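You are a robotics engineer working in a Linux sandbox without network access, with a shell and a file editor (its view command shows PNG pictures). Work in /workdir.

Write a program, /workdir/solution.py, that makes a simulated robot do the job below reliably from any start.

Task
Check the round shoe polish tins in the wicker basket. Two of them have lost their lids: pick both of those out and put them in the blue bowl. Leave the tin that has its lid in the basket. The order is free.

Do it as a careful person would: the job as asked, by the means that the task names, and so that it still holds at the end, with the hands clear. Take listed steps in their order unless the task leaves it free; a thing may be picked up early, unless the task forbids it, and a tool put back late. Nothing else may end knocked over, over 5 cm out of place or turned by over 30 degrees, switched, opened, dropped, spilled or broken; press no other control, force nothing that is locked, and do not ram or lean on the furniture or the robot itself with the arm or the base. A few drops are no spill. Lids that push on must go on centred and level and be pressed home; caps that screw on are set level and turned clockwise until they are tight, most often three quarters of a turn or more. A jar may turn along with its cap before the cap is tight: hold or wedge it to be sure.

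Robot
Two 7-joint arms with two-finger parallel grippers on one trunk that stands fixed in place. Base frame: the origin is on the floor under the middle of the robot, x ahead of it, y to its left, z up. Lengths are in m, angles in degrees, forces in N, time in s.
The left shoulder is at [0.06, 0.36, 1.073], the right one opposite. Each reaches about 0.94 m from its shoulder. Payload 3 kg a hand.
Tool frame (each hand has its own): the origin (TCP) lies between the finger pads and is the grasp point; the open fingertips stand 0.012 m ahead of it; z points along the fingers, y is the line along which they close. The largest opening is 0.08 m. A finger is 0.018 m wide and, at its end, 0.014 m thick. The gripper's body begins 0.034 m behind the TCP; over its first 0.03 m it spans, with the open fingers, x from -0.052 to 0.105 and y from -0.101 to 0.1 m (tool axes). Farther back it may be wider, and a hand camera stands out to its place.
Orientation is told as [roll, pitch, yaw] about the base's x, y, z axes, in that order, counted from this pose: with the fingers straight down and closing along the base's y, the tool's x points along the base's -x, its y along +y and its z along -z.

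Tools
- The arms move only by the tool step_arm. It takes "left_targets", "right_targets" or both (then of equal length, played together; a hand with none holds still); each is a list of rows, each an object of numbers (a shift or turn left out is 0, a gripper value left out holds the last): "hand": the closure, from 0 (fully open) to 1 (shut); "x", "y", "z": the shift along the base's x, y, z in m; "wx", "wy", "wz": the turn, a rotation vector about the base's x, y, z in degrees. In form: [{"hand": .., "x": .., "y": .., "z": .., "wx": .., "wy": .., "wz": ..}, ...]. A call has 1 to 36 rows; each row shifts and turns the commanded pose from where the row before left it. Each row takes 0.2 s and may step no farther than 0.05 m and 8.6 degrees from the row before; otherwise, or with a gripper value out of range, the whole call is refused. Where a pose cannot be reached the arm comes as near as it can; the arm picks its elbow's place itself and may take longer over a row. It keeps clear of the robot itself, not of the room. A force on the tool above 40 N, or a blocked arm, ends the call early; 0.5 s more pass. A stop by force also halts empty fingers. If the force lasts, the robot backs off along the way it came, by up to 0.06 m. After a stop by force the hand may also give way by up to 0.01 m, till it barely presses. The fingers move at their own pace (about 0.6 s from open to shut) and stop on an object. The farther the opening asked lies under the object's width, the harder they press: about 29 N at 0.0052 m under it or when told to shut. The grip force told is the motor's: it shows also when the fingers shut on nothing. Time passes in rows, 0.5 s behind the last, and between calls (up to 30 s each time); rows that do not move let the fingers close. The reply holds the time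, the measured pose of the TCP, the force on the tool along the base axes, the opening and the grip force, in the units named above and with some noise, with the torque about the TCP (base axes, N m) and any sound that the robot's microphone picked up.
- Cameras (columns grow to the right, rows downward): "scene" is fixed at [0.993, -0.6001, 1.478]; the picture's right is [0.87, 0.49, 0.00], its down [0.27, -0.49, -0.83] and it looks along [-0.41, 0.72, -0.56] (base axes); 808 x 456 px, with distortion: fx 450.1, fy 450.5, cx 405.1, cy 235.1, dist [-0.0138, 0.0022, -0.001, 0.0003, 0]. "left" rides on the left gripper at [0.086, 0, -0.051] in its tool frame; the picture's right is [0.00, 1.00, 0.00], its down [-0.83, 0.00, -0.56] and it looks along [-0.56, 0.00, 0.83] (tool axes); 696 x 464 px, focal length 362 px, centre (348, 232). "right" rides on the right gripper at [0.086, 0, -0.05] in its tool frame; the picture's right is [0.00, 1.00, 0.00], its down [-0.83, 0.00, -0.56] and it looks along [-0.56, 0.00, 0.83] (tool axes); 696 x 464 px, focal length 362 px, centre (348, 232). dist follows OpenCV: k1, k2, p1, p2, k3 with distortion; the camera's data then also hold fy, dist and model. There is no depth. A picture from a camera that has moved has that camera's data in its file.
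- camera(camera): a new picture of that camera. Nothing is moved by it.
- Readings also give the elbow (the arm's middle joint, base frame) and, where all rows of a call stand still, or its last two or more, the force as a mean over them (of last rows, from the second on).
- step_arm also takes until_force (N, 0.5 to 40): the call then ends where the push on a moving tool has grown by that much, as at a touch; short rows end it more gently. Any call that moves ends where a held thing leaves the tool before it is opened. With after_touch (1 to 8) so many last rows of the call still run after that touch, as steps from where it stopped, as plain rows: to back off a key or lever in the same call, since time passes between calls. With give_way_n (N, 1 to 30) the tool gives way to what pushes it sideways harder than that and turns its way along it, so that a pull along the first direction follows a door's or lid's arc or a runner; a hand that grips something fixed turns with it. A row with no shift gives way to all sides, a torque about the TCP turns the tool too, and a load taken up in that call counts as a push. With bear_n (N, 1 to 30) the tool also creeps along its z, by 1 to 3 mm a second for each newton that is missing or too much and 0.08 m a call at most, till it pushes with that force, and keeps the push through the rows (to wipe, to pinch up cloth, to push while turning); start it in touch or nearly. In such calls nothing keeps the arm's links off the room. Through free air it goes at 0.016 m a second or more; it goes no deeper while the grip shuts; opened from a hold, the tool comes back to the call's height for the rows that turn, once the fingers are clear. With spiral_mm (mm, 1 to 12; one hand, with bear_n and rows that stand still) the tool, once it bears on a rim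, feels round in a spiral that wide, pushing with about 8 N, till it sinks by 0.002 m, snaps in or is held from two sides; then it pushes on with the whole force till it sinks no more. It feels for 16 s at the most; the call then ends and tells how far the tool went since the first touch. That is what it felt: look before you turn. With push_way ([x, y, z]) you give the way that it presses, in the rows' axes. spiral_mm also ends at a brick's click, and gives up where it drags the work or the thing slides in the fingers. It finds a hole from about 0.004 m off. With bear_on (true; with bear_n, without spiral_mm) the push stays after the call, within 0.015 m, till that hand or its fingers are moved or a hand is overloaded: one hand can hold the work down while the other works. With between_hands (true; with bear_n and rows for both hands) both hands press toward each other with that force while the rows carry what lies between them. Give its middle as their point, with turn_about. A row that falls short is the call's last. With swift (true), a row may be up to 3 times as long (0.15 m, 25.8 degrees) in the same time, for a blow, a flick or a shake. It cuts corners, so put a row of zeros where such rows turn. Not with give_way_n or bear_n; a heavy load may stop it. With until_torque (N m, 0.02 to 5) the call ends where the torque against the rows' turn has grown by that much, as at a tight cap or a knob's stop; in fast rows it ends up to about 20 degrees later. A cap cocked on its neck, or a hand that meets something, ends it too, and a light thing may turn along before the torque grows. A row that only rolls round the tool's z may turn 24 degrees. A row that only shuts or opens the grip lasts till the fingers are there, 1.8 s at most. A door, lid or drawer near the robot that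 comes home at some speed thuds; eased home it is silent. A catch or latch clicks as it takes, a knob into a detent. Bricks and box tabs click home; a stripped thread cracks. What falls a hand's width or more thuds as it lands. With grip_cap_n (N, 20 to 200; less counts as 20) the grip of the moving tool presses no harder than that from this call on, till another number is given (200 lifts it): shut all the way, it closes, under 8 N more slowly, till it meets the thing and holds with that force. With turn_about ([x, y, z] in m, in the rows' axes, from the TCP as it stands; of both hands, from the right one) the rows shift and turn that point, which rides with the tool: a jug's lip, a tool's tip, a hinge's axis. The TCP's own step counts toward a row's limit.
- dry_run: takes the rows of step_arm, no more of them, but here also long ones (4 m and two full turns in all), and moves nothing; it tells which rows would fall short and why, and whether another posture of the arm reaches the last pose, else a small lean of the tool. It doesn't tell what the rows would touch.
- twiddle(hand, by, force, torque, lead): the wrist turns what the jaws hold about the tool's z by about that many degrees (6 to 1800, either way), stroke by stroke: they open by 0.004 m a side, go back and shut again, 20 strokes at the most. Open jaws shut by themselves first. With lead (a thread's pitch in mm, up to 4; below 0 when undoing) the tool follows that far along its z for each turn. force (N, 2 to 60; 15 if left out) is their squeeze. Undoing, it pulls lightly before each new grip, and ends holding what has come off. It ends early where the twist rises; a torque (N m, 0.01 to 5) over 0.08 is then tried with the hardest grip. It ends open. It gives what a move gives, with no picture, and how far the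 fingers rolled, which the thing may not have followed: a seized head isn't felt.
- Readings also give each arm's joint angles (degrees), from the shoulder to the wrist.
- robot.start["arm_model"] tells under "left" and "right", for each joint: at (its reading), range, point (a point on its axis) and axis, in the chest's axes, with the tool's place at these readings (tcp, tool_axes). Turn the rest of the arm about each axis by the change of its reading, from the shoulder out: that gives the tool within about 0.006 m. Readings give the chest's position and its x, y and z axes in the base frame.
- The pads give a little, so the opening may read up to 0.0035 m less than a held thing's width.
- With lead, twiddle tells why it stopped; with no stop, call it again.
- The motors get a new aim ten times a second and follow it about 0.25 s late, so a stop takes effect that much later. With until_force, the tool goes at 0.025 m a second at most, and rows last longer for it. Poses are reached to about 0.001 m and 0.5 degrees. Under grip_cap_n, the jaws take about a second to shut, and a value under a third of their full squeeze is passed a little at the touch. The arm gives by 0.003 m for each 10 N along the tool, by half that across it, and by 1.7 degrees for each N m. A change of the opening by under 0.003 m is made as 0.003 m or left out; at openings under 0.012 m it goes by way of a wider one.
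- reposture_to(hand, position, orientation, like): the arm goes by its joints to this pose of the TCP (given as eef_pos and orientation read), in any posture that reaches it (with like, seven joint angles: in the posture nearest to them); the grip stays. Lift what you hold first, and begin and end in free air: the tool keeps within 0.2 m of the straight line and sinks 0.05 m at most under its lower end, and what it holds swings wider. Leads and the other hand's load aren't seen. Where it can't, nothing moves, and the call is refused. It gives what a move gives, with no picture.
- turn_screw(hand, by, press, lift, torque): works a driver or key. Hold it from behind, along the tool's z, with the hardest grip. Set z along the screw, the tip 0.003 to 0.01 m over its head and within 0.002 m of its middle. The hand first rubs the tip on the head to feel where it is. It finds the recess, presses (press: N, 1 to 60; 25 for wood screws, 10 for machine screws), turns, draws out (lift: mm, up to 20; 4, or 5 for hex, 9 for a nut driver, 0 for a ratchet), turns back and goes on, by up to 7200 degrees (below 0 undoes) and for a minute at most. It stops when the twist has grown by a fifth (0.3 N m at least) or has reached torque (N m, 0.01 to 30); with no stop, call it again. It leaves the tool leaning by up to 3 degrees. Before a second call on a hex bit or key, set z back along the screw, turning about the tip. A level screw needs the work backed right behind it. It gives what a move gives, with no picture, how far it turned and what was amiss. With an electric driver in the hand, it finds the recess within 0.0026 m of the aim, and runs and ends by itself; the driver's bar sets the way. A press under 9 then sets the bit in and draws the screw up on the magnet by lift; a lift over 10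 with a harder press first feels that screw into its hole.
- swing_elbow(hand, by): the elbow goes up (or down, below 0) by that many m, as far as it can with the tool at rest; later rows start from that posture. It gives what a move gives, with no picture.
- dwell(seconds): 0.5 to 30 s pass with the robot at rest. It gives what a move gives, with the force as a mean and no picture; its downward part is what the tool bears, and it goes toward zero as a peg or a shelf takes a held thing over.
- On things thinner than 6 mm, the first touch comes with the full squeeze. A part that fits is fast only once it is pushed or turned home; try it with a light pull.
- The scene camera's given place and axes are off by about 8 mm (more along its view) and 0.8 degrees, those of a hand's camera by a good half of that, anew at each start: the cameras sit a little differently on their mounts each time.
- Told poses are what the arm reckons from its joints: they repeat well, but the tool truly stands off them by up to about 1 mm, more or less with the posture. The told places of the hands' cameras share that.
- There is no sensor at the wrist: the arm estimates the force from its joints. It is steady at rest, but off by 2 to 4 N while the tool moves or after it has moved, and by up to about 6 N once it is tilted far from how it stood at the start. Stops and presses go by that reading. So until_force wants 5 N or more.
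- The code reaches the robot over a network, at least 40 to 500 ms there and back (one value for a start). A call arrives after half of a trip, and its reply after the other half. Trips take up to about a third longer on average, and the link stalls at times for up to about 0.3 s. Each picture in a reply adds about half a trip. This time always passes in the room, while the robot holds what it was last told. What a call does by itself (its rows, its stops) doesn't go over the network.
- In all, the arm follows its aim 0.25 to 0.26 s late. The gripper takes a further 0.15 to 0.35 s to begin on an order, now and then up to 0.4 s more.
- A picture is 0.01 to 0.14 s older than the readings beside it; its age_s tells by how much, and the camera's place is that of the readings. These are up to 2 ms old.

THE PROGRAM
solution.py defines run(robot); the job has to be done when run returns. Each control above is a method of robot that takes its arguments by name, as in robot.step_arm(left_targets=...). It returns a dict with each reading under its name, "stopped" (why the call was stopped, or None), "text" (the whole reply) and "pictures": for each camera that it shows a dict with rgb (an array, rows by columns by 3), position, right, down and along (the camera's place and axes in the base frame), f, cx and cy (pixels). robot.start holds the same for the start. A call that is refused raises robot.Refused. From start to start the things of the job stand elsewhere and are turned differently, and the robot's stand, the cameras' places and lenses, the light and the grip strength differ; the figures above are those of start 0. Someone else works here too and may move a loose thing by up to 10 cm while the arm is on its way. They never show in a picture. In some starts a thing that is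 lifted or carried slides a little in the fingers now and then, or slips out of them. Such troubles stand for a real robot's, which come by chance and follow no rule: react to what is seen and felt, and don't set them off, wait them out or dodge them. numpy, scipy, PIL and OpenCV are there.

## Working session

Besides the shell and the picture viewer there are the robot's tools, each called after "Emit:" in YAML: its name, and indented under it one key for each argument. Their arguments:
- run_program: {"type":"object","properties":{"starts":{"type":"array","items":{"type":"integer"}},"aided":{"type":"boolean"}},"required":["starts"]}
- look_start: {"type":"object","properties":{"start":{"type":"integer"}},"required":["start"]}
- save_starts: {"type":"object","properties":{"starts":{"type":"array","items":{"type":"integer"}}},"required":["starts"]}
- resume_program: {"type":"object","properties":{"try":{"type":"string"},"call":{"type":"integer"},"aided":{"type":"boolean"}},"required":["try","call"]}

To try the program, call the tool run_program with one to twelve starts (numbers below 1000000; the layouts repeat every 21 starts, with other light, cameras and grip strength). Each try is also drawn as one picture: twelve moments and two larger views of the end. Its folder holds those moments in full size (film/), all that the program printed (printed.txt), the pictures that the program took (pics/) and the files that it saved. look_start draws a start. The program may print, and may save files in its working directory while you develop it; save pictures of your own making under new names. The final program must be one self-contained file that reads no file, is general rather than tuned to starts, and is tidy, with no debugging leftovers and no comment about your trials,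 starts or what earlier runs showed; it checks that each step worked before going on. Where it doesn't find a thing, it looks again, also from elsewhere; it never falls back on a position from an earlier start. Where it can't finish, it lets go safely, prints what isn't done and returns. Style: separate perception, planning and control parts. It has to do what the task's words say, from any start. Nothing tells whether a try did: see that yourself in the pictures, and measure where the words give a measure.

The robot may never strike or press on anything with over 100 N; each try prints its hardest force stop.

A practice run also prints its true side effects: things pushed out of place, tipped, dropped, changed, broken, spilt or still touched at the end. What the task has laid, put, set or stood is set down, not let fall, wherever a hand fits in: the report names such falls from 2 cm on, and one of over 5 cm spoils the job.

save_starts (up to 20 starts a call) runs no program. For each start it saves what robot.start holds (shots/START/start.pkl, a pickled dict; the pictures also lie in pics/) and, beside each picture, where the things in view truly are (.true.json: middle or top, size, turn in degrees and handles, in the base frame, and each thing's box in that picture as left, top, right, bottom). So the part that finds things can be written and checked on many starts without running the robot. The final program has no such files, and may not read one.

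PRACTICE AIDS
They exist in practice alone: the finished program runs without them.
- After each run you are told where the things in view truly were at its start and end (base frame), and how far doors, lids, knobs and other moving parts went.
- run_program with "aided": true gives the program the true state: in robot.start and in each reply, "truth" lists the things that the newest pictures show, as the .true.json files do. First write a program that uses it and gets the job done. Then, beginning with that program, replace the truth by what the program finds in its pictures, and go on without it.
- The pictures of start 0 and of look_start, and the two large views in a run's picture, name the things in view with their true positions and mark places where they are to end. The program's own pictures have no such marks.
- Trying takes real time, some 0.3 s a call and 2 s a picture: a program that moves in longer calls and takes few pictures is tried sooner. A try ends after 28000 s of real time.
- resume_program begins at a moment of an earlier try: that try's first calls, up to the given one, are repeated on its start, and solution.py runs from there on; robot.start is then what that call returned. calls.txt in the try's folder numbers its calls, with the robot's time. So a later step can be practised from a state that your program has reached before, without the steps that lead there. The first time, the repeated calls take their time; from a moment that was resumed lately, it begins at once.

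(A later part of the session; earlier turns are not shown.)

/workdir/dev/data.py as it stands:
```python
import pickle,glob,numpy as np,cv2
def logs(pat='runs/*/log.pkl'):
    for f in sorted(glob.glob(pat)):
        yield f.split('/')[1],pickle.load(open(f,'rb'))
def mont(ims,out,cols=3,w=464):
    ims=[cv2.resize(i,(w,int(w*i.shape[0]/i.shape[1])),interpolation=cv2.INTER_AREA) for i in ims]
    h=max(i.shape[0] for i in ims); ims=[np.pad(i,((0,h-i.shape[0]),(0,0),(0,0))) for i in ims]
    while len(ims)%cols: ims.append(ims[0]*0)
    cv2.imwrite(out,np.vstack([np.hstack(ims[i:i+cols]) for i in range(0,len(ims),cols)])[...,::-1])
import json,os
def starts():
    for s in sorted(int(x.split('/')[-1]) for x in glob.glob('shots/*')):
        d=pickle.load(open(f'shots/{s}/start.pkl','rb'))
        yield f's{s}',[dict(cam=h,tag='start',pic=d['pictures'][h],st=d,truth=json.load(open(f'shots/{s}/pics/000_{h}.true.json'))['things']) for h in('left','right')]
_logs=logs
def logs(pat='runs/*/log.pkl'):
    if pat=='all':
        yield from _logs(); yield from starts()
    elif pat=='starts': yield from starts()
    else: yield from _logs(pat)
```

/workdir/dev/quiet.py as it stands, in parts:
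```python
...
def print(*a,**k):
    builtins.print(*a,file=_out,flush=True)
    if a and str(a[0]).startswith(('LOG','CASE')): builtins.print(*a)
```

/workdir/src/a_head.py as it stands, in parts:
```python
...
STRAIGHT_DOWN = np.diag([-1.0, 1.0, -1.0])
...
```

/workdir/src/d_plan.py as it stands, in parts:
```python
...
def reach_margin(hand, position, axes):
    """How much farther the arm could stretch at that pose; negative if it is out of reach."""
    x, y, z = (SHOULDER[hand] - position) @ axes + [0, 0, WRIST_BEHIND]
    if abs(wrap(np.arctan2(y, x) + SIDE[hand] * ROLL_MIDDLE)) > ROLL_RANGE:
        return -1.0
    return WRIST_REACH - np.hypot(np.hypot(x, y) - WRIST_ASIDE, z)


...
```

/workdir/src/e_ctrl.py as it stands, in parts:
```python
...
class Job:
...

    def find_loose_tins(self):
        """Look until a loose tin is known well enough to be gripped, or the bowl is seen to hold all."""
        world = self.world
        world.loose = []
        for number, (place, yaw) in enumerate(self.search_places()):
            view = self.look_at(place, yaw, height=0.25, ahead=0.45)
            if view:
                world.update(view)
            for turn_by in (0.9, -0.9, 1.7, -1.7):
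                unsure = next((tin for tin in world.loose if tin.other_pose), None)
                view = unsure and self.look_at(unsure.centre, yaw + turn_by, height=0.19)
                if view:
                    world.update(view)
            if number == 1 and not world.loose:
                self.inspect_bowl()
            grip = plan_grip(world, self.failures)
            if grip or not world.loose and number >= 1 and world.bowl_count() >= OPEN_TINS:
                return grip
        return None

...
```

View /workdir/runs/011_start0/film.png

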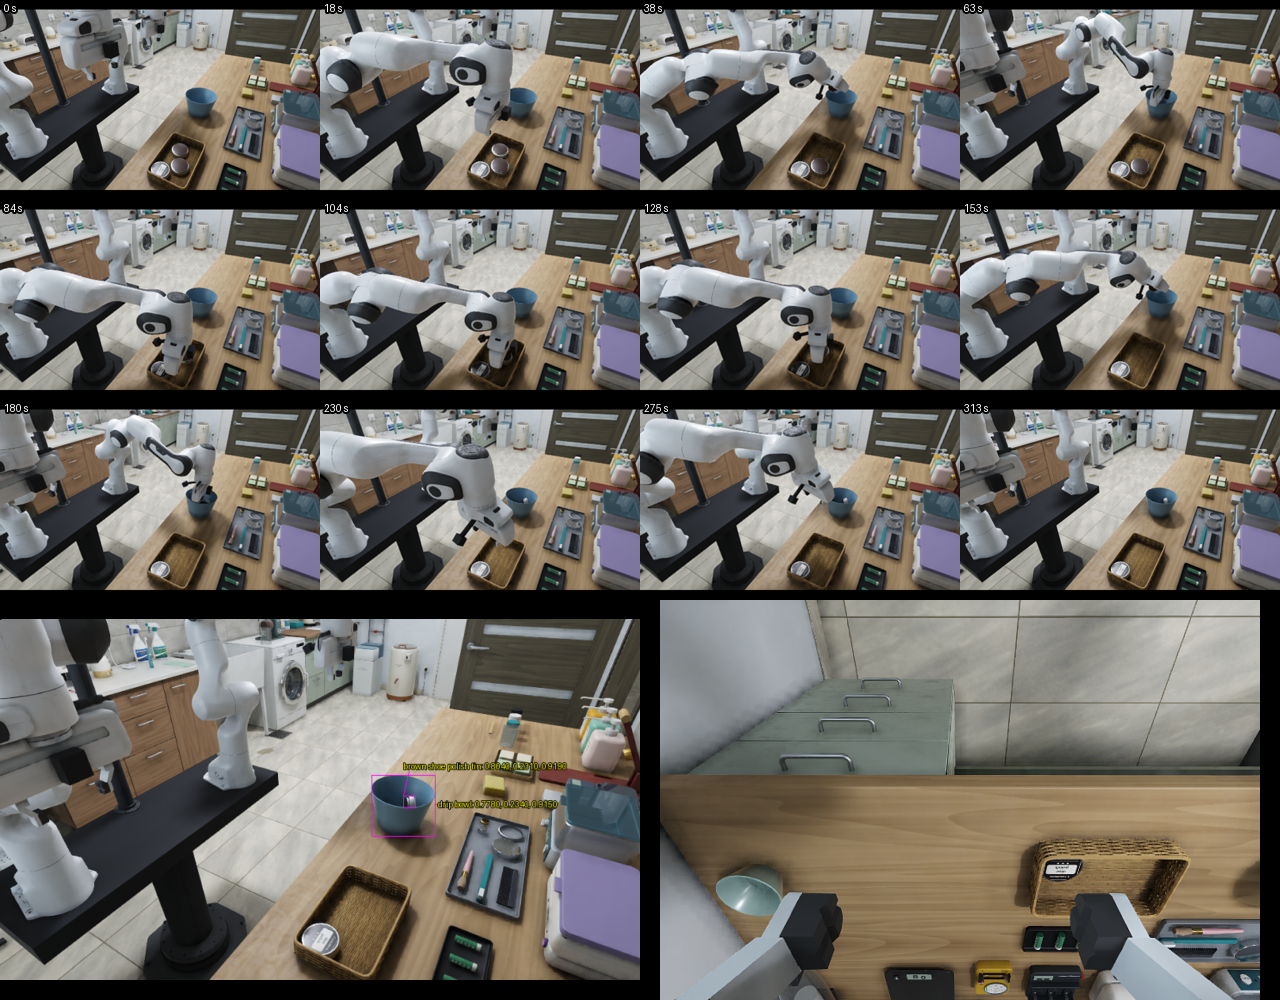

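```bash
cd /workdir; cut -c1-200 runs/011_start0/dev_out.txt | sed 's/find_loose_tins/FLT/; s/look_at>travel/LT/' | sed -n '93,97p'; echo; grep -n -A3 'tip_over' runs/011_start9/dev_out.txt | cut -c1-200; grep PLAN runs/011_start9/dev_out.txt | head -5; ls runs/011_start0; sed -n '56,60p' runs/011_start0/calls.txt | cut -c1-900; python3 - <<'E'
import sys; sys.path.insert(0,'dev')
from data import *
ims=[]
for n,I in(('011_start0',[8,15,20,22,24]),('011_start9',[8,15,17])):
    L=pickle.load(open(f'runs/{n}/log.pkl','rb')); ims+=[L[i]['pic']['rgb'] for i in I]
mont(ims,'/tmp/m.png',4,400)
E
```

```text
87 t178 lay_in_bowl L 24 [0.7776, 0.2218, 0.9548] [0, 0, 0] w 0.0194 F [0, 2, 1] stopped in row 23 (left hand): the force on the tool changed by as muc
88 t180 lay_in_bowl>tip_over L 1 [0.7775, 0.2217, 0.9547] [0, 0, 0] w 0.0384 F [-1, 2, 1] 
89 t183 lay_in_bowl>tip_over L 9 [0.7775, 0.2608, 0.9567] [0, 0, 0] w 0.0384 F [0, 1, 0] 
90 t185 inspect_bowl>LT L 6 [0.7757, 0.233, 1.1256] [0, -10, 0] w 0.0384 F [0, 1, 0] 
91 inspect_bowl>look_at LOOK left #22 [0.793, 0.245, 0.874]/0 [0.778, 0.234, 0.915]/0 [0.804, 0.231, 0.919]/90

31:29 t59 lay_in_bowl>tip_over L 1 [0.6841, 0.326, 0.9376] [0, 0, 0] w 0.0381 F [1, 0, 2] 
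32:30 t61 lay_in_bowl>tip_over L 9 [0.6849, 0.366, 0.9397] [0, 0, 0] w 0.0381 F [1, -1, 0] 
33-31 t63 inspect_bowl>look_at>travel L 5 [0.7125, 0.3577, 1.1089] [0, 0, 0] w 0.0381 F [1, -1, -1] 
34-32 inspect_bowl>look_at LOOK left #8 [0.676, 0.377, 0.874]/0 [0.685, 0.359, 0.915]/0 [0.748, -0.18, 0.875]/0
35-33 t66 find_loose_tins>look_at>travel>park L 7 [0.481, 0.4004, 1.2032] [0, 0, 0] w 0.0381 F [1, -1, 1] 
--
60:56 t107 lay_in_bowl>tip_over L 1 [0.6847, 0.3526, 0.9546] [0, 0, 0] w 0.0381 F [1, 0, 0] 
61:57 t109 lay_in_bowl>tip_over L 9 [0.6848, 0.3919, 0.956] [0, 0, 0] w 0.0381 F [2, -2, 0] 
62-58 t111 inspect_bowl>look_at>travel L 5 [0.7124, 0.3575, 1.1107] [0, 0, 0] w 0.0381 F [2, 0, -1] 
63-59 inspect_bowl>look_at LOOK left #15 [0.676, 0.376, 0.874]/0 [0.685, 0.357, 0.915]/0 [0.707, 0.347, 0.889]/149
64-60 t115 find_loose_tins>look_at>travel>park L 7 [0.4818, 0.3997, 1.2032] [0, 0, 0] w 0.0381 F [1, 1, 0] 
   PLAN [('polish', [0.716, -0.105, 0.875], 0, False), ('polish', [0.749, -0.18, 0.875], 0, False)] bowl [0.6832 0.3565 0.9708] [] -> ('right', 'offer', -45, 0, 0, np.float64(1.3), None)
   PLAN [('polish', [0.749, -0.181, 0.875], 0, False)] bowl [0.6837 0.3573 0.9708] [([-0.008, 0.019, -0.099], 0)] -> ('right', 'offer', 15, 0, 0, np.float64(0.8), None)
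   PLAN [] bowl [0.6833 0.3558 0.9708] [([-0.008, 0.019, -0.099], 0)] -> None
   PLAN [] bowl [0.6834 0.3558 0.9708] [([-0.008, 0.019, -0.099], 0)] -> None
   PLAN [] bowl [0.6836 0.3557 0.9708] [([-0.008, 0.019, -0.099], 0)] -> None
calls.txt
dev_out.txt
film
film.png
log.pkl
pics
printed.txt
solution.py
56 110.9 s camera
57 112.9 s step_arm
58 116.2 s step_arm
59 117.3 s step_arm
60 118.4 s step_arm
```

View /tmp/m.png

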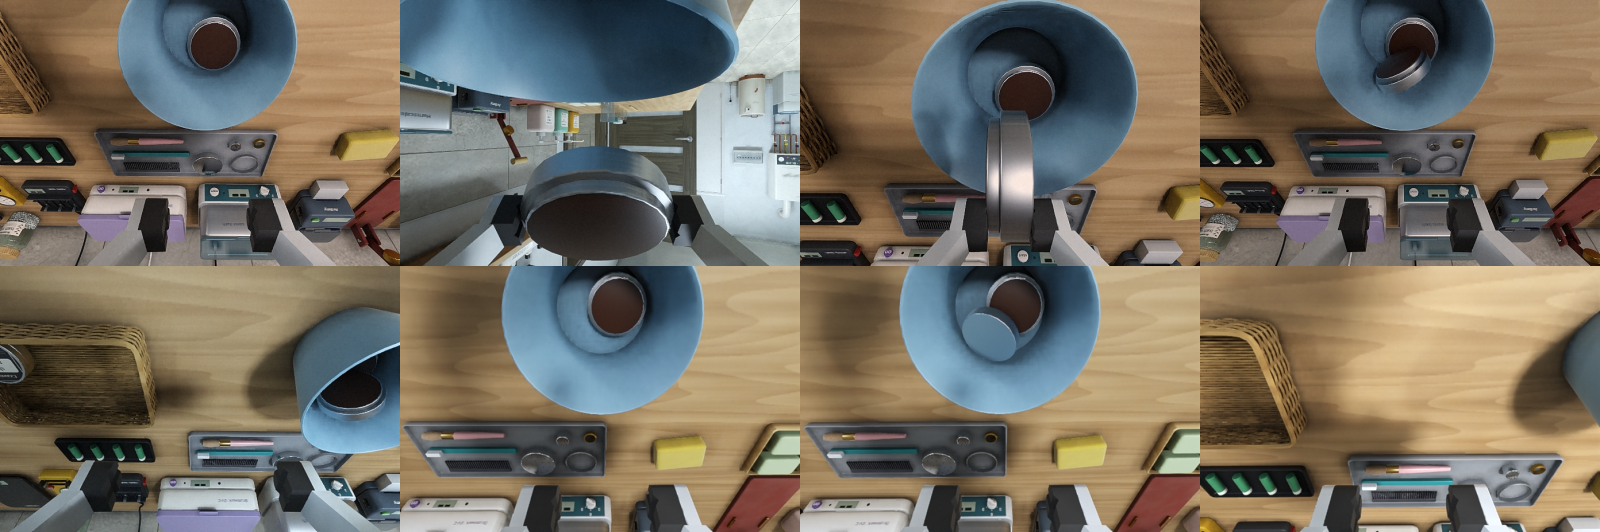

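```bash
cd /workdir; python3 - <<'E'
import sys; sys.path.insert(0,'dev')
from t_plan import *
R=lambda o:Rotation.from_euler('xyz',o,degrees=True).as_matrix()@STRAIGHT_DOWN
print(reach_margin('left',np.array([0.7766,0.29,1.1407]),R([-39,0,-20])),reach_margin('right',np.array([0.8405,-0.1694,1.0073]),R([0,-5,5])),reach_margin('right',np.array([0.839,-0.17,0.879]),R([0,0,12])),reach_margin('left',np.array([0.7606,0.2471,1.0742]),R([-45,0,-20])))
E
grep -c . runs/011_start0/dev_out.txt; awk '{print $3}' runs/011_start0/dev_out.txt | head -0; grep -n 'look_at>travel [LR]' runs/011_start0/dev_out.txt | tail -22 | cut -c1-150
```

```text
-0.007851889205994667 0.0015183275034512667 -0.0019543828606212177 0.02653970597699995
176
96:90 t185 inspect_bowl>look_at>travel L 6 [0.7757, 0.233, 1.1256] [0, -10, 0] w 0.0384 F [0, 1, 0] 
99:93 t192 find_loose_tins>look_at>travel R 11 [0.7953, -0.1494, 1.0578] [0, 0, 0] w 0.08 F [-1, -1, 0] 
102:95 t195 find_loose_tins>look_at>travel R 6 [0.7223, 0.041, 1.0744] [0, -10, 0] w 0.08 F [1, -1, 0] 
105:98 t203 find_loose_tins>inspect_bowl>look_at>travel L 9 [0.7754, 0.2315, 1.1245] [0, -10, 0] w 0.0384 F [-1, 1, 0] 
108:100 t206 find_loose_tins>look_at>travel L 4 [0.7669, 0.1049, 1.0597] [0, 0, 0] w 0.0384 F [1, 0, 1] 
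111:102 t209 find_loose_tins>look_at>travel L 7 [0.7343, 0.3721, 1.0596] [0, 0, 0] w 0.0384 F [0, 0, 1] 
115:105 t216 find_loose_tins>look_at>travel R 10 [0.8195, -0.3498, 1.0598] [0, 0, 0] w 0.08 F [-2, -1, -1] 
119:108 t222 find_loose_tins>look_at>travel L 9 [0.7089, 0.5807, 1.0591] [0, 0, 0] w 0.0384 F [1, 0, 0] 
123:111 t230 find_loose_tins>look_at>travel R 11 [0.8022, -0.2248, 1.0756] [0, -10, 74] w 0.08 F [0, 0, -1] 
126:113 t232 find_loose_tins>look_at>travel R 4 [0.7602, -0.0991, 1.0897] [0, -19, 74] w 0.08 F [0, -1, 0] 
130:116 t240 find_loose_tins>look_at>travel L 11 [0.7847, 0.1285, 1.0592] [0, 0, -75] w 0.0384 F [0, 2, 1] 
133:118 t243 find_loose_tins>look_at>travel L 7 [0.7531, 0.3971, 1.06] [0, 0, -75] w 0.0384 F [-1, 0, 0] 
137:121 t251 find_loose_tins>look_at>travel R 11 [0.8262, -0.4226, 1.0734] [0, -10, 75] w 0.08 F [0, 0, 0] 
141:124 t260 find_loose_tins>look_at>travel L 10 [0.7278, 0.6063, 1.0595] [0, 0, -75] w 0.0384 F [0, 0, 0] 
144:126 t265 find_loose_tins>look_at>travel L 16 [0.7699, -0.0149, 1.0914] [0, -20, -69] w 0.0384 F [0, 1, 1] 
147:128 t268 find_loose_tins>look_at>travel L 4 [0.7729, 0.1144, 1.0755] [0, -10, -68] w 0.0384 F [1, 0, 0] 
151:131 t275 find_loose_tins>look_at>travel R 12 [0.7397, -0.0321, 1.0924] [0, -20, 69] w 0.08 F [-2, -2, -1] 
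155:134 t282 find_loose_tins>look_at>travel L 9 [0.7503, 0.3476, 1.0588] [0, 0, 69] w 0.0384 F [0, 2, 0] 
159:137 t289 find_loose_tins>look_at>travel R 10 [0.8181, -0.2773, 1.0743] [0, -10, -69] w 0.08 F [-1, -1, -1] 
163:140 t296 find_loose_tins>look_at>travel L 9 [0.7252, 0.555, 1.0592] [0, 0, 69] w 0.0384 F [0, 0, 0] 
169:142 t303 find_loose_tins>look_at>travel L 28 [0.7839, 0.384, 1.0589] [0, 0, -149] w 0.0384 F [0, 2, 1] 
173:144 t306 find_loose_tins>look_at>travel L 6 [0.7581, 0.594, 1.0594] [0, 0, -149] w 0.0384 F [0, 0, 1] 
```

```bash
cd /workdir && cat mk.sh && wc -l src/* && cat src/a_head.py src/b_perc.py
```

```text
#!/bin/bash
cd /workdir; if [ "$1" = final ]; then cat src/*.py > solution.py; else cat src/*.py dev/wrap.py "$@" > solution.py; fi; python3 -m py_compile solution.py && echo built
  143 src/a_head.py
  288 src/b_perc.py
   93 src/c_world.py
  224 src/d_plan.py
  390 src/e_ctrl.py
 1138 total
"""Put the two lidless shoe polish tins from the wicker basket into the blue bowl.

The hand does not fit into the bowl, so a tin held across its diameter could only be dropped in.
The right hand therefore lifts each tin by its diameter and offers it to the left hand, which
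takes it by its faces, stands it on its edge in the bowl and tips it over onto its base.
"""
from dataclasses import dataclass, replace
from itertools import product

import cv2
import numpy as np
from scipy.ndimage import map_coordinates
from scipy.spatial.transform import Rotation

UP = np.array([0.0, 0.0, 1.0])

# The things of the job (m).
OPEN_TINS = 2
TIN_RADIUS, TIN_HEIGHT = 0.036, 0.020
BOWL_RADIUS, BOWL_HEIGHT, BOWL_FLOOR, BOWL_TAPER = 0.085, 0.111, 0.004, 0.24
BASKET_INSIDE = np.array([0.0745, 0.1145])
BASKET_RIM, BASKET_CORNER, BASKET_HEIGHT, BASKET_FLOOR = 0.005, 0.012, 0.045, 0.005
# Radius of each disc that is sought in the pictures, and by how many pixels blur widens it.
DISCS = {"polish": (0.0314, -1.0), "base": (0.036, 0.5), "lid": (0.0368, 0.0), "bowl": (BOWL_RADIUS, 0.0)}

# The hand, in its tool frame (m).
CAMERA_PLACE = np.array([0.0864, 0.0, -0.051])
CAMERA_AXES = np.array([[0.0, -0.8267, -0.5627], [1.0, 0.0, 0.0], [0.0, -0.5627, 0.8267]])
PAD_EDGES = np.array([[[0.009, 0.0495, 0.0076], [0.009, 0.0495, -0.0069]],
                      [[0.008, 0.0472, -0.0079], [-0.008, 0.0472, -0.0079]],
                      [[0.009, 0.0425, 0.0086], [0.009, 0.0485, 0.0086]]])
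PAD_MIDDLE = np.array([0.009, 0.044, -0.002])
FINGERTIP, PALM, FULL_OPENING = 0.012, 0.034, 0.08
STRAIGHT_DOWN = np.diag([-1.0, 1.0, -1.0])

# The arms (m, radians).
SHOULDER = {"left": np.array([0.06, 0.36, 1.073]), "right": np.array([0.06, -0.36, 1.073])}
SIDE = {"left": 1.0, "right": -1.0}
WRIST_BEHIND, WRIST_ASIDE, WRIST_REACH = 0.207, 0.088, 0.712
ROLL_MIDDLE, ROLL_RANGE = np.radians(45), np.radians(152)

# The way of working (m).
FACE_GRIP = 0.033       # from the tin's middle to the TCP of the hand that holds it by its faces
FACE_OPENING = 0.038    # of that hand while it takes or lets go of the tin
TIP_PUSH = 0.04         # sideways move that tips a standing tin over
MAX_ROUNDS = 16


def other(hand):
    return "left" if hand == "right" else "right"


def unit(vector):
    return vector / np.linalg.norm(vector, axis=-1, keepdims=True)


def turn(vector):
    """Rotation matrix of a rotation vector in radians."""
    return Rotation.from_rotvec(vector).as_matrix()


def gap(a, b):
    """Horizontal distance between points."""
    return np.linalg.norm(np.asarray(a)[..., :2] - np.asarray(b)[..., :2], axis=-1)


def corner_distance(a, b):
    """Signed distance from the region in which both a and b are negative."""
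    return np.hypot(np.maximum(a, 0), np.maximum(b, 0)) + np.minimum(np.maximum(a, b), 0)


def circle(centre, normal, radius, count=72):
    first = unit(np.cross(normal, [0.6, 0.8, 0.0]) + 1e-9)
    angles = np.linspace(0, 2 * np.pi, count, endpoint=False)[:, None]
    return centre + radius * (np.cos(angles) * first + np.sin(angles) * np.cross(normal, first))


def at_height(point, height):
    return np.array([point[0], point[1], height])


@dataclass(eq=False)
class Tin:
    face: str            # which face is seen: "polish", "base" or "lid"
    centre: np.ndarray
    normal: np.ndarray   # out of that face
    score: float = 0.0
    other_pose: tuple = None   # one picture leaves two choices of (centre, normal) for a leaning tin

    @property
    def tilt(self):
        return np.arccos(np.clip(self.normal[2], -1, 1))

    @property
    def half_height(self):
        return TIN_RADIUS * np.sin(self.tilt) + TIN_HEIGHT / 2 * abs(self.normal[2])

    def distance(self, points):
        along = (points - self.centre) @ self.normal
        across = np.linalg.norm(np.cross(points - self.centre, self.normal), axis=-1)
        return corner_distance(across - TIN_RADIUS, np.abs(along) - TIN_HEIGHT / 2)

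    def rims(self):
        return np.vstack([circle(self.centre + side * TIN_HEIGHT / 2 * self.normal, self.normal, TIN_RADIUS, 24)
                          for side in (-1, 1)])


@dataclass(eq=False)
class Basket:
    rim: np.ndarray      # middle of the rim
    yaw: float

    def beyond_wall(self, points):
        """Horizontal distance from the inner side of the wall, negative within the basket."""
        local = np.abs(((points - self.rim) @ turn(self.yaw * UP))[..., :2]) - BASKET_INSIDE + BASKET_CORNER
        return corner_distance(local[..., 0], local[..., 1]) - BASKET_CORNER

    def distance(self, points):
        aside = np.abs(self.beyond_wall(points) - BASKET_RIM / 2) - BASKET_RIM / 2
        return corner_distance(aside, points[..., 2] - self.rim[2])


@dataclass(eq=False)
class Bowl:
    rim: np.ndarray      # middle of the rim

    def distance(self, points):
        """Distance from the bowl, taken as a solid cone."""
        below = self.rim[2] - points[..., 2]
        return corner_distance(gap(points, self.rim) - BOWL_RADIUS + BOWL_TAPER * np.maximum(below, 0), -below)

    def holds(self, tin):
        return self.distance(tin.centre) < -0.01


@dataclass(eq=False)
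class Hold:
    """A tin held by its diameter."""
    face: str            # the face toward the palm
    centre: np.ndarray   # in the tool frame
    droop: float         # angle by which its edge opposite the camera hangs away from the palm


# ------------------------------------------------------------------------------------------------
# Perception
# ------------------------------------------------------------------------------------------------

class View:
    """A hand camera's picture, with the camera's true seat on the hand taken into account."""

    def __init__(self, picture, seat=np.zeros(6)):
        told = np.column_stack([picture["right"], picture["down"], picture["along"]])
        self.tool_axes = told @ CAMERA_AXES.T
        self.tcp = picture["position"] - self.tool_axes @ CAMERA_PLACE
        self.origin = picture["position"] + told @ seat[:3]
        self.axes = told @ turn(seat[3:])
        self.focal, self.middle = picture["f"], np.array([picture["cx"], picture["cy"]])
        rgb = cv2.GaussianBlur(picture["rgb"].astype(np.float32) / 255, (0, 0), 0.9)
        self.light = rgb.mean(2)
        red, green, blue = np.log(cv2.GaussianBlur(rgb, (0, 0), 0.9) + 0.04).transpose(2, 0, 1)
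        self.warm, self.red, self.magenta = red - blue, red - green, red + blue - 2 * green

    def project(self, points):
        local = (points - self.origin) @ self.axes
        return local[..., :2] / np.maximum(local[..., 2:], 1e-3) * self.focal + self.middle

    def rays(self, pixels):
        plane = (pixels - self.middle) / self.focal
        return unit(np.concatenate([plane, np.ones_like(plane[..., :1])], -1) @ self.axes.T)

    def shows(self, pixels, margin=3):
        return np.all((pixels >= margin) & (pixels < np.array(self.light.shape[::-1]) - margin), -1)

    def outline(self, points, bleed=0.0):
        """Pixels and outward normals of a closed convex curve, widened by bleed pixels."""
        pixels = self.project(points)
        normals = unit((np.roll(pixels, -1, 0) - np.roll(pixels, 1, 0))[:, ::-1] * [1, -1] + 1e-9)
        normals *= np.sign(np.sum(normals * (pixels - pixels.mean(0))))
        return pixels + bleed * normals, normals

    def edge_channel(self, kind):
        """A channel that rises outward at the edge of that kind of disc, and the least rise per pixel."""
        return (self.light - 0.2 * self.red, 0.01) if kind == "polish" else (self.warm, 0.02)


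def sample(channel, pixels):
    return map_coordinates(channel, [pixels[..., 1], pixels[..., 0]], order=1, mode="nearest")


def fit_outline(outline, view, channel, rise, guess, spread, reaches):
    """Move a model's outline onto the nearest places where the channel rises outward.

    Returns the model's parameters and the share of the outline that lies on such an edge.
    """
    guess, spread = np.array(guess, float), np.array(spread, float)
    values = guess.copy()
    for reach in reaches:
        pixels, normals = outline(values)
        steps = np.arange(-reach - 1, reach + 1.01, 0.25)
        profiles = sample(channel, pixels[:, None] + steps[:, None] * normals[:, None])
        slopes = (profiles[:, 8:] - profiles[:, :-8]) / 2
        best = slopes.argmax(1)
        found = view.shows(pixels) & (slopes.max(1) > rise) & (best > 0) & (best < slopes.shape[1] - 1)
        offsets = steps[4:-4][best]
        jacobian = np.column_stack([np.sum((outline(values + 0.01 * change)[0] - pixels) * normals, 1) * 100
                                    for change in np.diag(spread)])
        step = np.zeros(len(values))
        for scale in (reach, reach / 3, 0.8, 0.5):
            weights = found / (1 + ((offsets - jacobian @ step) / scale) ** 2)
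            step = np.linalg.solve(jacobian.T @ (weights[:, None] * jacobian) + np.eye(len(values)),
                                   jacobian.T @ (weights * offsets) - (values - guess) / spread)
        values += step * spread
    return values, float(np.mean(found & (np.abs(offsets - jacobian @ step) < 0.9)))


def find_camera_seat(picture):
    """Shift and turn of a hand camera on its mount, from the pads of the open fingers."""
    view = View(picture)
    edges = (np.concatenate([PAD_EDGES, PAD_EDGES * [1, -1, 1]]) - CAMERA_PLACE) @ CAMERA_AXES
    pads = (np.repeat([PAD_MIDDLE, PAD_MIDDLE * [1, -1, 1]], 3, 0) - CAMERA_PLACE) @ CAMERA_AXES
    points = np.linspace(edges[:, 0], edges[:, 1], 12, axis=1).reshape(-1, 3)

    def pixels_of(local):
        return local[..., :2] / local[..., 2:] * view.focal + view.middle

    ends = pixels_of(edges)
    normals = unit((ends[:, 1] - ends[:, 0])[:, ::-1] * [1, -1])
    normals *= np.sign(np.sum((ends.mean(1) - pixels_of(pads)) * normals, 1))[:, None]
    normals = np.repeat(normals, 12, 0)
    shifts = np.mgrid[-13:14, -13:14, -20:21].reshape(3, -1).T / 1000
    shade = cv2.GaussianBlur(np.log(view.light + 0.05), (0, 0), 1.8)
    down, right = np.gradient(shade)
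    votes = sum(sample(np.clip(right * normal[0] + down * normal[1], -0.1, 0.12), pixels_of(point - shifts))
                for point, normal in zip(points[::2], normals[::2]))
    return fit_outline(lambda seat: (pixels_of((points - seat[:3]) @ turn(seat[3:])), normals), view, view.light,
                       0.012, [*shifts[votes.argmax()], 0, 0, 0], [0.005] * 3 + [0.001, 0.001, 0.004], (5, 3, 2))


def round_patches(channel, levels):
    """Contours of the nearly elliptic patches in which the channel exceeds one of the levels."""
    seen = []
    for level in levels:
        mask = cv2.morphologyEx((channel > level).astype(np.uint8), cv2.MORPH_OPEN, np.ones((5, 5), np.uint8))
        for contour in cv2.findContours(mask, cv2.RETR_LIST, cv2.CHAIN_APPROX_NONE)[0]:
            area = cv2.contourArea(contour)
            if area < 500:
                continue
            (u, v), (width, height), _ = cv2.fitEllipse(contour)
            shape = np.array([u, v, width, height])
            full = area > 0.88 * cv2.contourArea(cv2.convexHull(contour))
            if (full and abs(area / (np.pi * width * height / 4) - 1) < 0.08 and width > 0.2 * height
                    and all(np.abs(shape - other).max() > 0.06 * height for other in seen)):
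                seen.append(shape)
                yield contour[:, 0].astype(float)


def circle_poses(view, contour, radius):
    """Both poses (centre, normal) of a circle of that radius that has this contour in the picture."""
    x, y = ((contour - view.middle) / view.focal).T
    a, b, c, d, e, f = np.linalg.svd(np.column_stack([x * x, x * y, y * y, x, y, x ** 0]), False)[2][-1]
    cone = np.array([[a, b / 2, d / 2], [b / 2, c, e / 2], [d / 2, e / 2, f]])
    (low, mid, high), vectors = np.linalg.eigh(-np.sign(np.linalg.det(cone)) * cone)
    if mid <= 0:
        return
    along, across = vectors[:, 0] * np.sign(vectors[2, 0]), vectors[:, 2]
    g, h = np.sqrt((high - mid) / (high - low)), np.sqrt((mid - low) / (high - low))
    for side in (1, -1):
        centre = radius / np.sqrt(-high * low) * (side * g * low * across + h * high * along)
        yield view.origin + view.axes @ centre, view.axes @ -(side * g * across + h * along)


def fit_disc(view, kind, centre, normal, level):
    """Refine a disc's pose on the picture's edges; a level one keeps its normal."""
    radius, bleed = DISCS[kind]
    tangents = circle(np.zeros(3), normal, 1.0, 4)[:2]

    def normal_of(values):
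        return normal if level else unit(normal + values[3:] @ tangents)

    size = radius * view.focal / np.linalg.norm(centre - view.origin)
    values, support = fit_outline(lambda v: view.outline(circle(v[:3], normal_of(v), radius), bleed),
                                  view, *view.edge_channel(kind), [*centre] + [0, 0] * (not level),
                                  [0.01] * 3 + [0.2] * 2 * (not level), (int(3 + size / 10), 4, 3, 2))
    return values[:3], normal_of(values), support


def level_votes(view, channel, middle, span, shapes, soft):
    """For each level outline and each place on the plane through middle: how well the channel rises across it.

    Returns the places and one map of votes for each shape.
    """
    cell = 0.002
    steps = np.arange(-span, span, cell / 2)
    places = middle + np.stack([*np.meshgrid(steps, steps, indexing="ij"), np.zeros((len(steps),) * 2)], -1)
    pixels = view.project(places).astype(np.float32)
    flat = cv2.GaussianBlur(cv2.remap(channel, pixels, None, cv2.INTER_LINEAR, borderMode=cv2.BORDER_REPLICATE),
                            (0, 0), 1.5)[::2, ::2]
    slope = np.stack(np.gradient(flat))
    slope *= view.shows(pixels[::2, ::2]) / (np.linalg.norm(slope, axis=0) + soft)
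    maps = []
    for shape in shapes:
        normals = unit(np.cross(np.roll(shape, -1, 0) - np.roll(shape, 1, 0), UP))
        size = int(np.abs(shape).max() / cell) + 2
        kernels = np.zeros((2 * size + 1, 2 * size + 1, 2), np.float32)
        np.add.at(kernels, tuple((np.round(shape[:, :2] / cell).astype(int) + size).T), normals[:, :2] / len(shape))
        maps.append(sum(cv2.filter2D(slope[k], -1, kernels[..., k], borderType=cv2.BORDER_CONSTANT) for k in (0, 1)))
    return places[::2, ::2], np.array(maps)


def level_circles(view, channel, height, radius, soft, least):
    """Centres of level circles of that radius at that height, best first."""
    middle = at_height(view.origin + 0.3 * view.axes[:, 2], height)
    places, (votes,) = level_votes(view, channel, middle, 0.4, [circle(np.zeros(3), UP, radius, 240)], soft)
    peaks = (votes > least) & (votes == cv2.dilate(votes, np.ones((15, 15), np.uint8)))
    return places[peaks][np.argsort(-votes[peaks])[:8]]


def face_kind(view, centre, normal, radius):
    """What a disc looks like: dark red polish, a plain metal base, a printed lid or none of them."""
    inner = view.project(np.concatenate([circle(centre, normal, share * radius, 36) for share in (0.2, 0.5, 0.8)]))
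    inner = inner[view.shows(inner)]
    if len(inner) < 60:
        return None
    dark, light, bright = np.percentile(sample(view.light, inner), [15, 50, 85])
    warm, red, magenta = (np.median(sample(channel, inner)) for channel in (view.warm, view.red, view.magenta))
    rings = view.project(np.array([circle(centre, normal, share * radius) for share in (1.03, 1.08, 1.2)]))
    if red > 0.1 and magenta > 0.04:
        return "polish" if np.median(sample(view.light, rings[:2]).max(0)) > 1.15 * light else None
    if abs(warm) < 0.3 and abs(magenta) < 0.2 and np.median(sample(view.warm, rings[2])) > warm + 0.2:
        return "lid" if bright > 2.4 * dark else "base" if light > 0.15 else None
    return None


def read_tin(view, face, centre, normal=None):
    """The tin with a face at about this pose (level, if no normal is given), if the picture bears that out."""
    radius = DISCS[face][0]
    level, other = normal is None, None
    normal = UP if level else normal
    if face_kind(view, centre, normal, radius) != face:
        return None
    centre, normal, support = fit_disc(view, face, centre, normal, level)
    if not level:
        poses = sorted(circle_poses(view, view.project(circle(centre, normal, radius)), radius),
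                       key=lambda pose: -pose[1][2])
        if not poses or poses[0][1][2] > np.cos(np.radians(9)):
            return poses and read_tin(view, face, poses[0][0])
        (centre, normal), other = poses[0], (poses[1][0] - poses[1][1] * TIN_HEIGHT / 2, poses[1][1])
    if support < (0.7 if not level else 0.35 if face == "lid" else 0.5) or face_kind(view, centre, normal, radius) != face:
        return None
    return Tin(face, centre - normal * TIN_HEIGHT / 2, normal, support, other)


def find_tins(view, table):
    """All tins that the picture shows on or near the table, best supported first."""
    top = table + TIN_HEIGHT + BASKET_FLOOR / 2
    found = [read_tin(view, "polish", centre)
             for centre in level_circles(view, -view.magenta, top, DISCS["polish"][0], 0.03, 0.2)]
    found += [read_tin(view, face, centre) for centre in level_circles(view, view.warm, top, TIN_RADIUS, 0.05, 0.2)
              for face in ("base", "lid")]
    for channel, levels, face in ((view.magenta, np.arange(-0.1, 0.35, 0.05), "polish"),
                                  (-np.log(view.light + 0.02), np.arange(0.7, 2.5, 0.2), "polish"),
                                  (-view.warm, np.arange(-0.5, 0.15, 0.1), "base")):
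        for contour in round_patches(channel, levels):
            pose = next(circle_poses(view, contour, DISCS[face][0]), None)
            found.append(pose and read_tin(view, face, *pose))
    tins = []
    for tin in sorted(filter(None, found), key=lambda tin: -tin.score):
        ray = unit(tin.centre - view.origin)
        if (-0.005 < tin.centre[2] - table < 0.07
                and all(np.linalg.norm(np.cross(kept.centre - view.origin, ray)) > 0.02 for kept in tins)):
            tins.append(tin)
    return tins


def find_bowl(view, heights):
    """The blue bowl, with its rim sought at these heights, or None."""
    best, best_support = None, 0.4
    for height in heights:
        for centre in level_circles(view, view.warm, height, BOWL_RADIUS, 0.03, 0.15)[:3]:
            inner = view.project(circle(centre, UP, 0.85 * BOWL_RADIUS))
            inner = inner[view.shows(inner)]
            if len(inner) > 30 and np.median(sample(view.warm, inner)) < -0.2:
                rim, _, support = fit_disc(view, "bowl", centre, UP, True)
                if support > best_support and abs(rim[2] - height) < 0.025:
                    best, best_support = Bowl(rim), support
    return best


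def basket_outline(x, y, z, yaw):
    """Inner edge of the basket's rim, anticlockwise."""
    angles = np.linspace(0, np.pi / 2, 4)[:, None]
    bend = BASKET_CORNER * np.hstack([np.cos(angles), np.sin(angles)]) + BASKET_INSIDE - BASKET_CORNER
    quarter = np.vstack([np.linspace([BASKET_INSIDE[0], 0], bend[0], 22)[1:-1], bend,
                         np.linspace(bend[-1], [0, BASKET_INSIDE[1]], 14)[1:-1]])
    half = np.vstack([quarter, quarter[::-1] * [-1, 1]])
    return np.pad(np.vstack([half, -half]), ((0, 0), (0, 1))) @ turn(yaw * UP).T + [x, y, z]


def find_basket(view, near, table, yaws):
    """The basket around that point, from the step between its shaded wall and its pale rim, or None."""
    def outline(values):
        points = basket_outline(*values[:2], table + BASKET_HEIGHT, values[2])
        outward = np.cross(np.roll(points, -1, 0) - np.roll(points, 1, 0), UP)
        inner_side_shows = np.sum(outward * (points - view.origin), 1) > 0
        return view.project(points - BASKET_RIM * UP * inner_side_shows[:, None]), view.outline(points)[1]

    shade = np.log(view.light + 0.05)
    middle = at_height(near, table + BASKET_HEIGHT - BASKET_RIM / 2)
    places, votes = level_votes(view, shade, middle, 0.26, [basket_outline(0, 0, 0, yaw) for yaw in yaws], 0.05)
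    which, *place = np.unravel_index(votes.argmax(), votes.shape)
    values, support = fit_outline(outline, view, shade, 0.015, [*places[tuple(place)][:2], yaws[which]],
                                  [0.005, 0.005, 0.03], (7, 4, 3))
    if votes.max() < 0.3 or support < 0.25 or view.shows(outline(values)[0]).mean() < 0.7:
        return None
    return Basket(at_height(values, table + BASKET_HEIGHT), values[2])


def find_seat_in_hand(view, hold):
    """How a tin that is held by its diameter sits between the fingers now."""
    radius, bleed = DISCS[hold.face]

    def outline(values):
        normal = view.tool_axes @ [-np.sin(values[2]), 0, -np.cos(values[2])]
        centre = view.tcp + view.tool_axes @ [values[0], 0, values[1]]
        return view.outline(circle(centre + normal * TIN_HEIGHT / 2, normal, radius, 120), bleed)

    values, support = fit_outline(outline, view, *view.edge_channel(hold.face),
                                  [hold.centre[0], hold.centre[2], hold.droop], [0.003, 0.003, 0.1], (22, 10, 4, 3))
    return replace(hold, centre=np.array([values[0], 0, values[1]]), droop=values[2]) if support > 0.3 else hold
```

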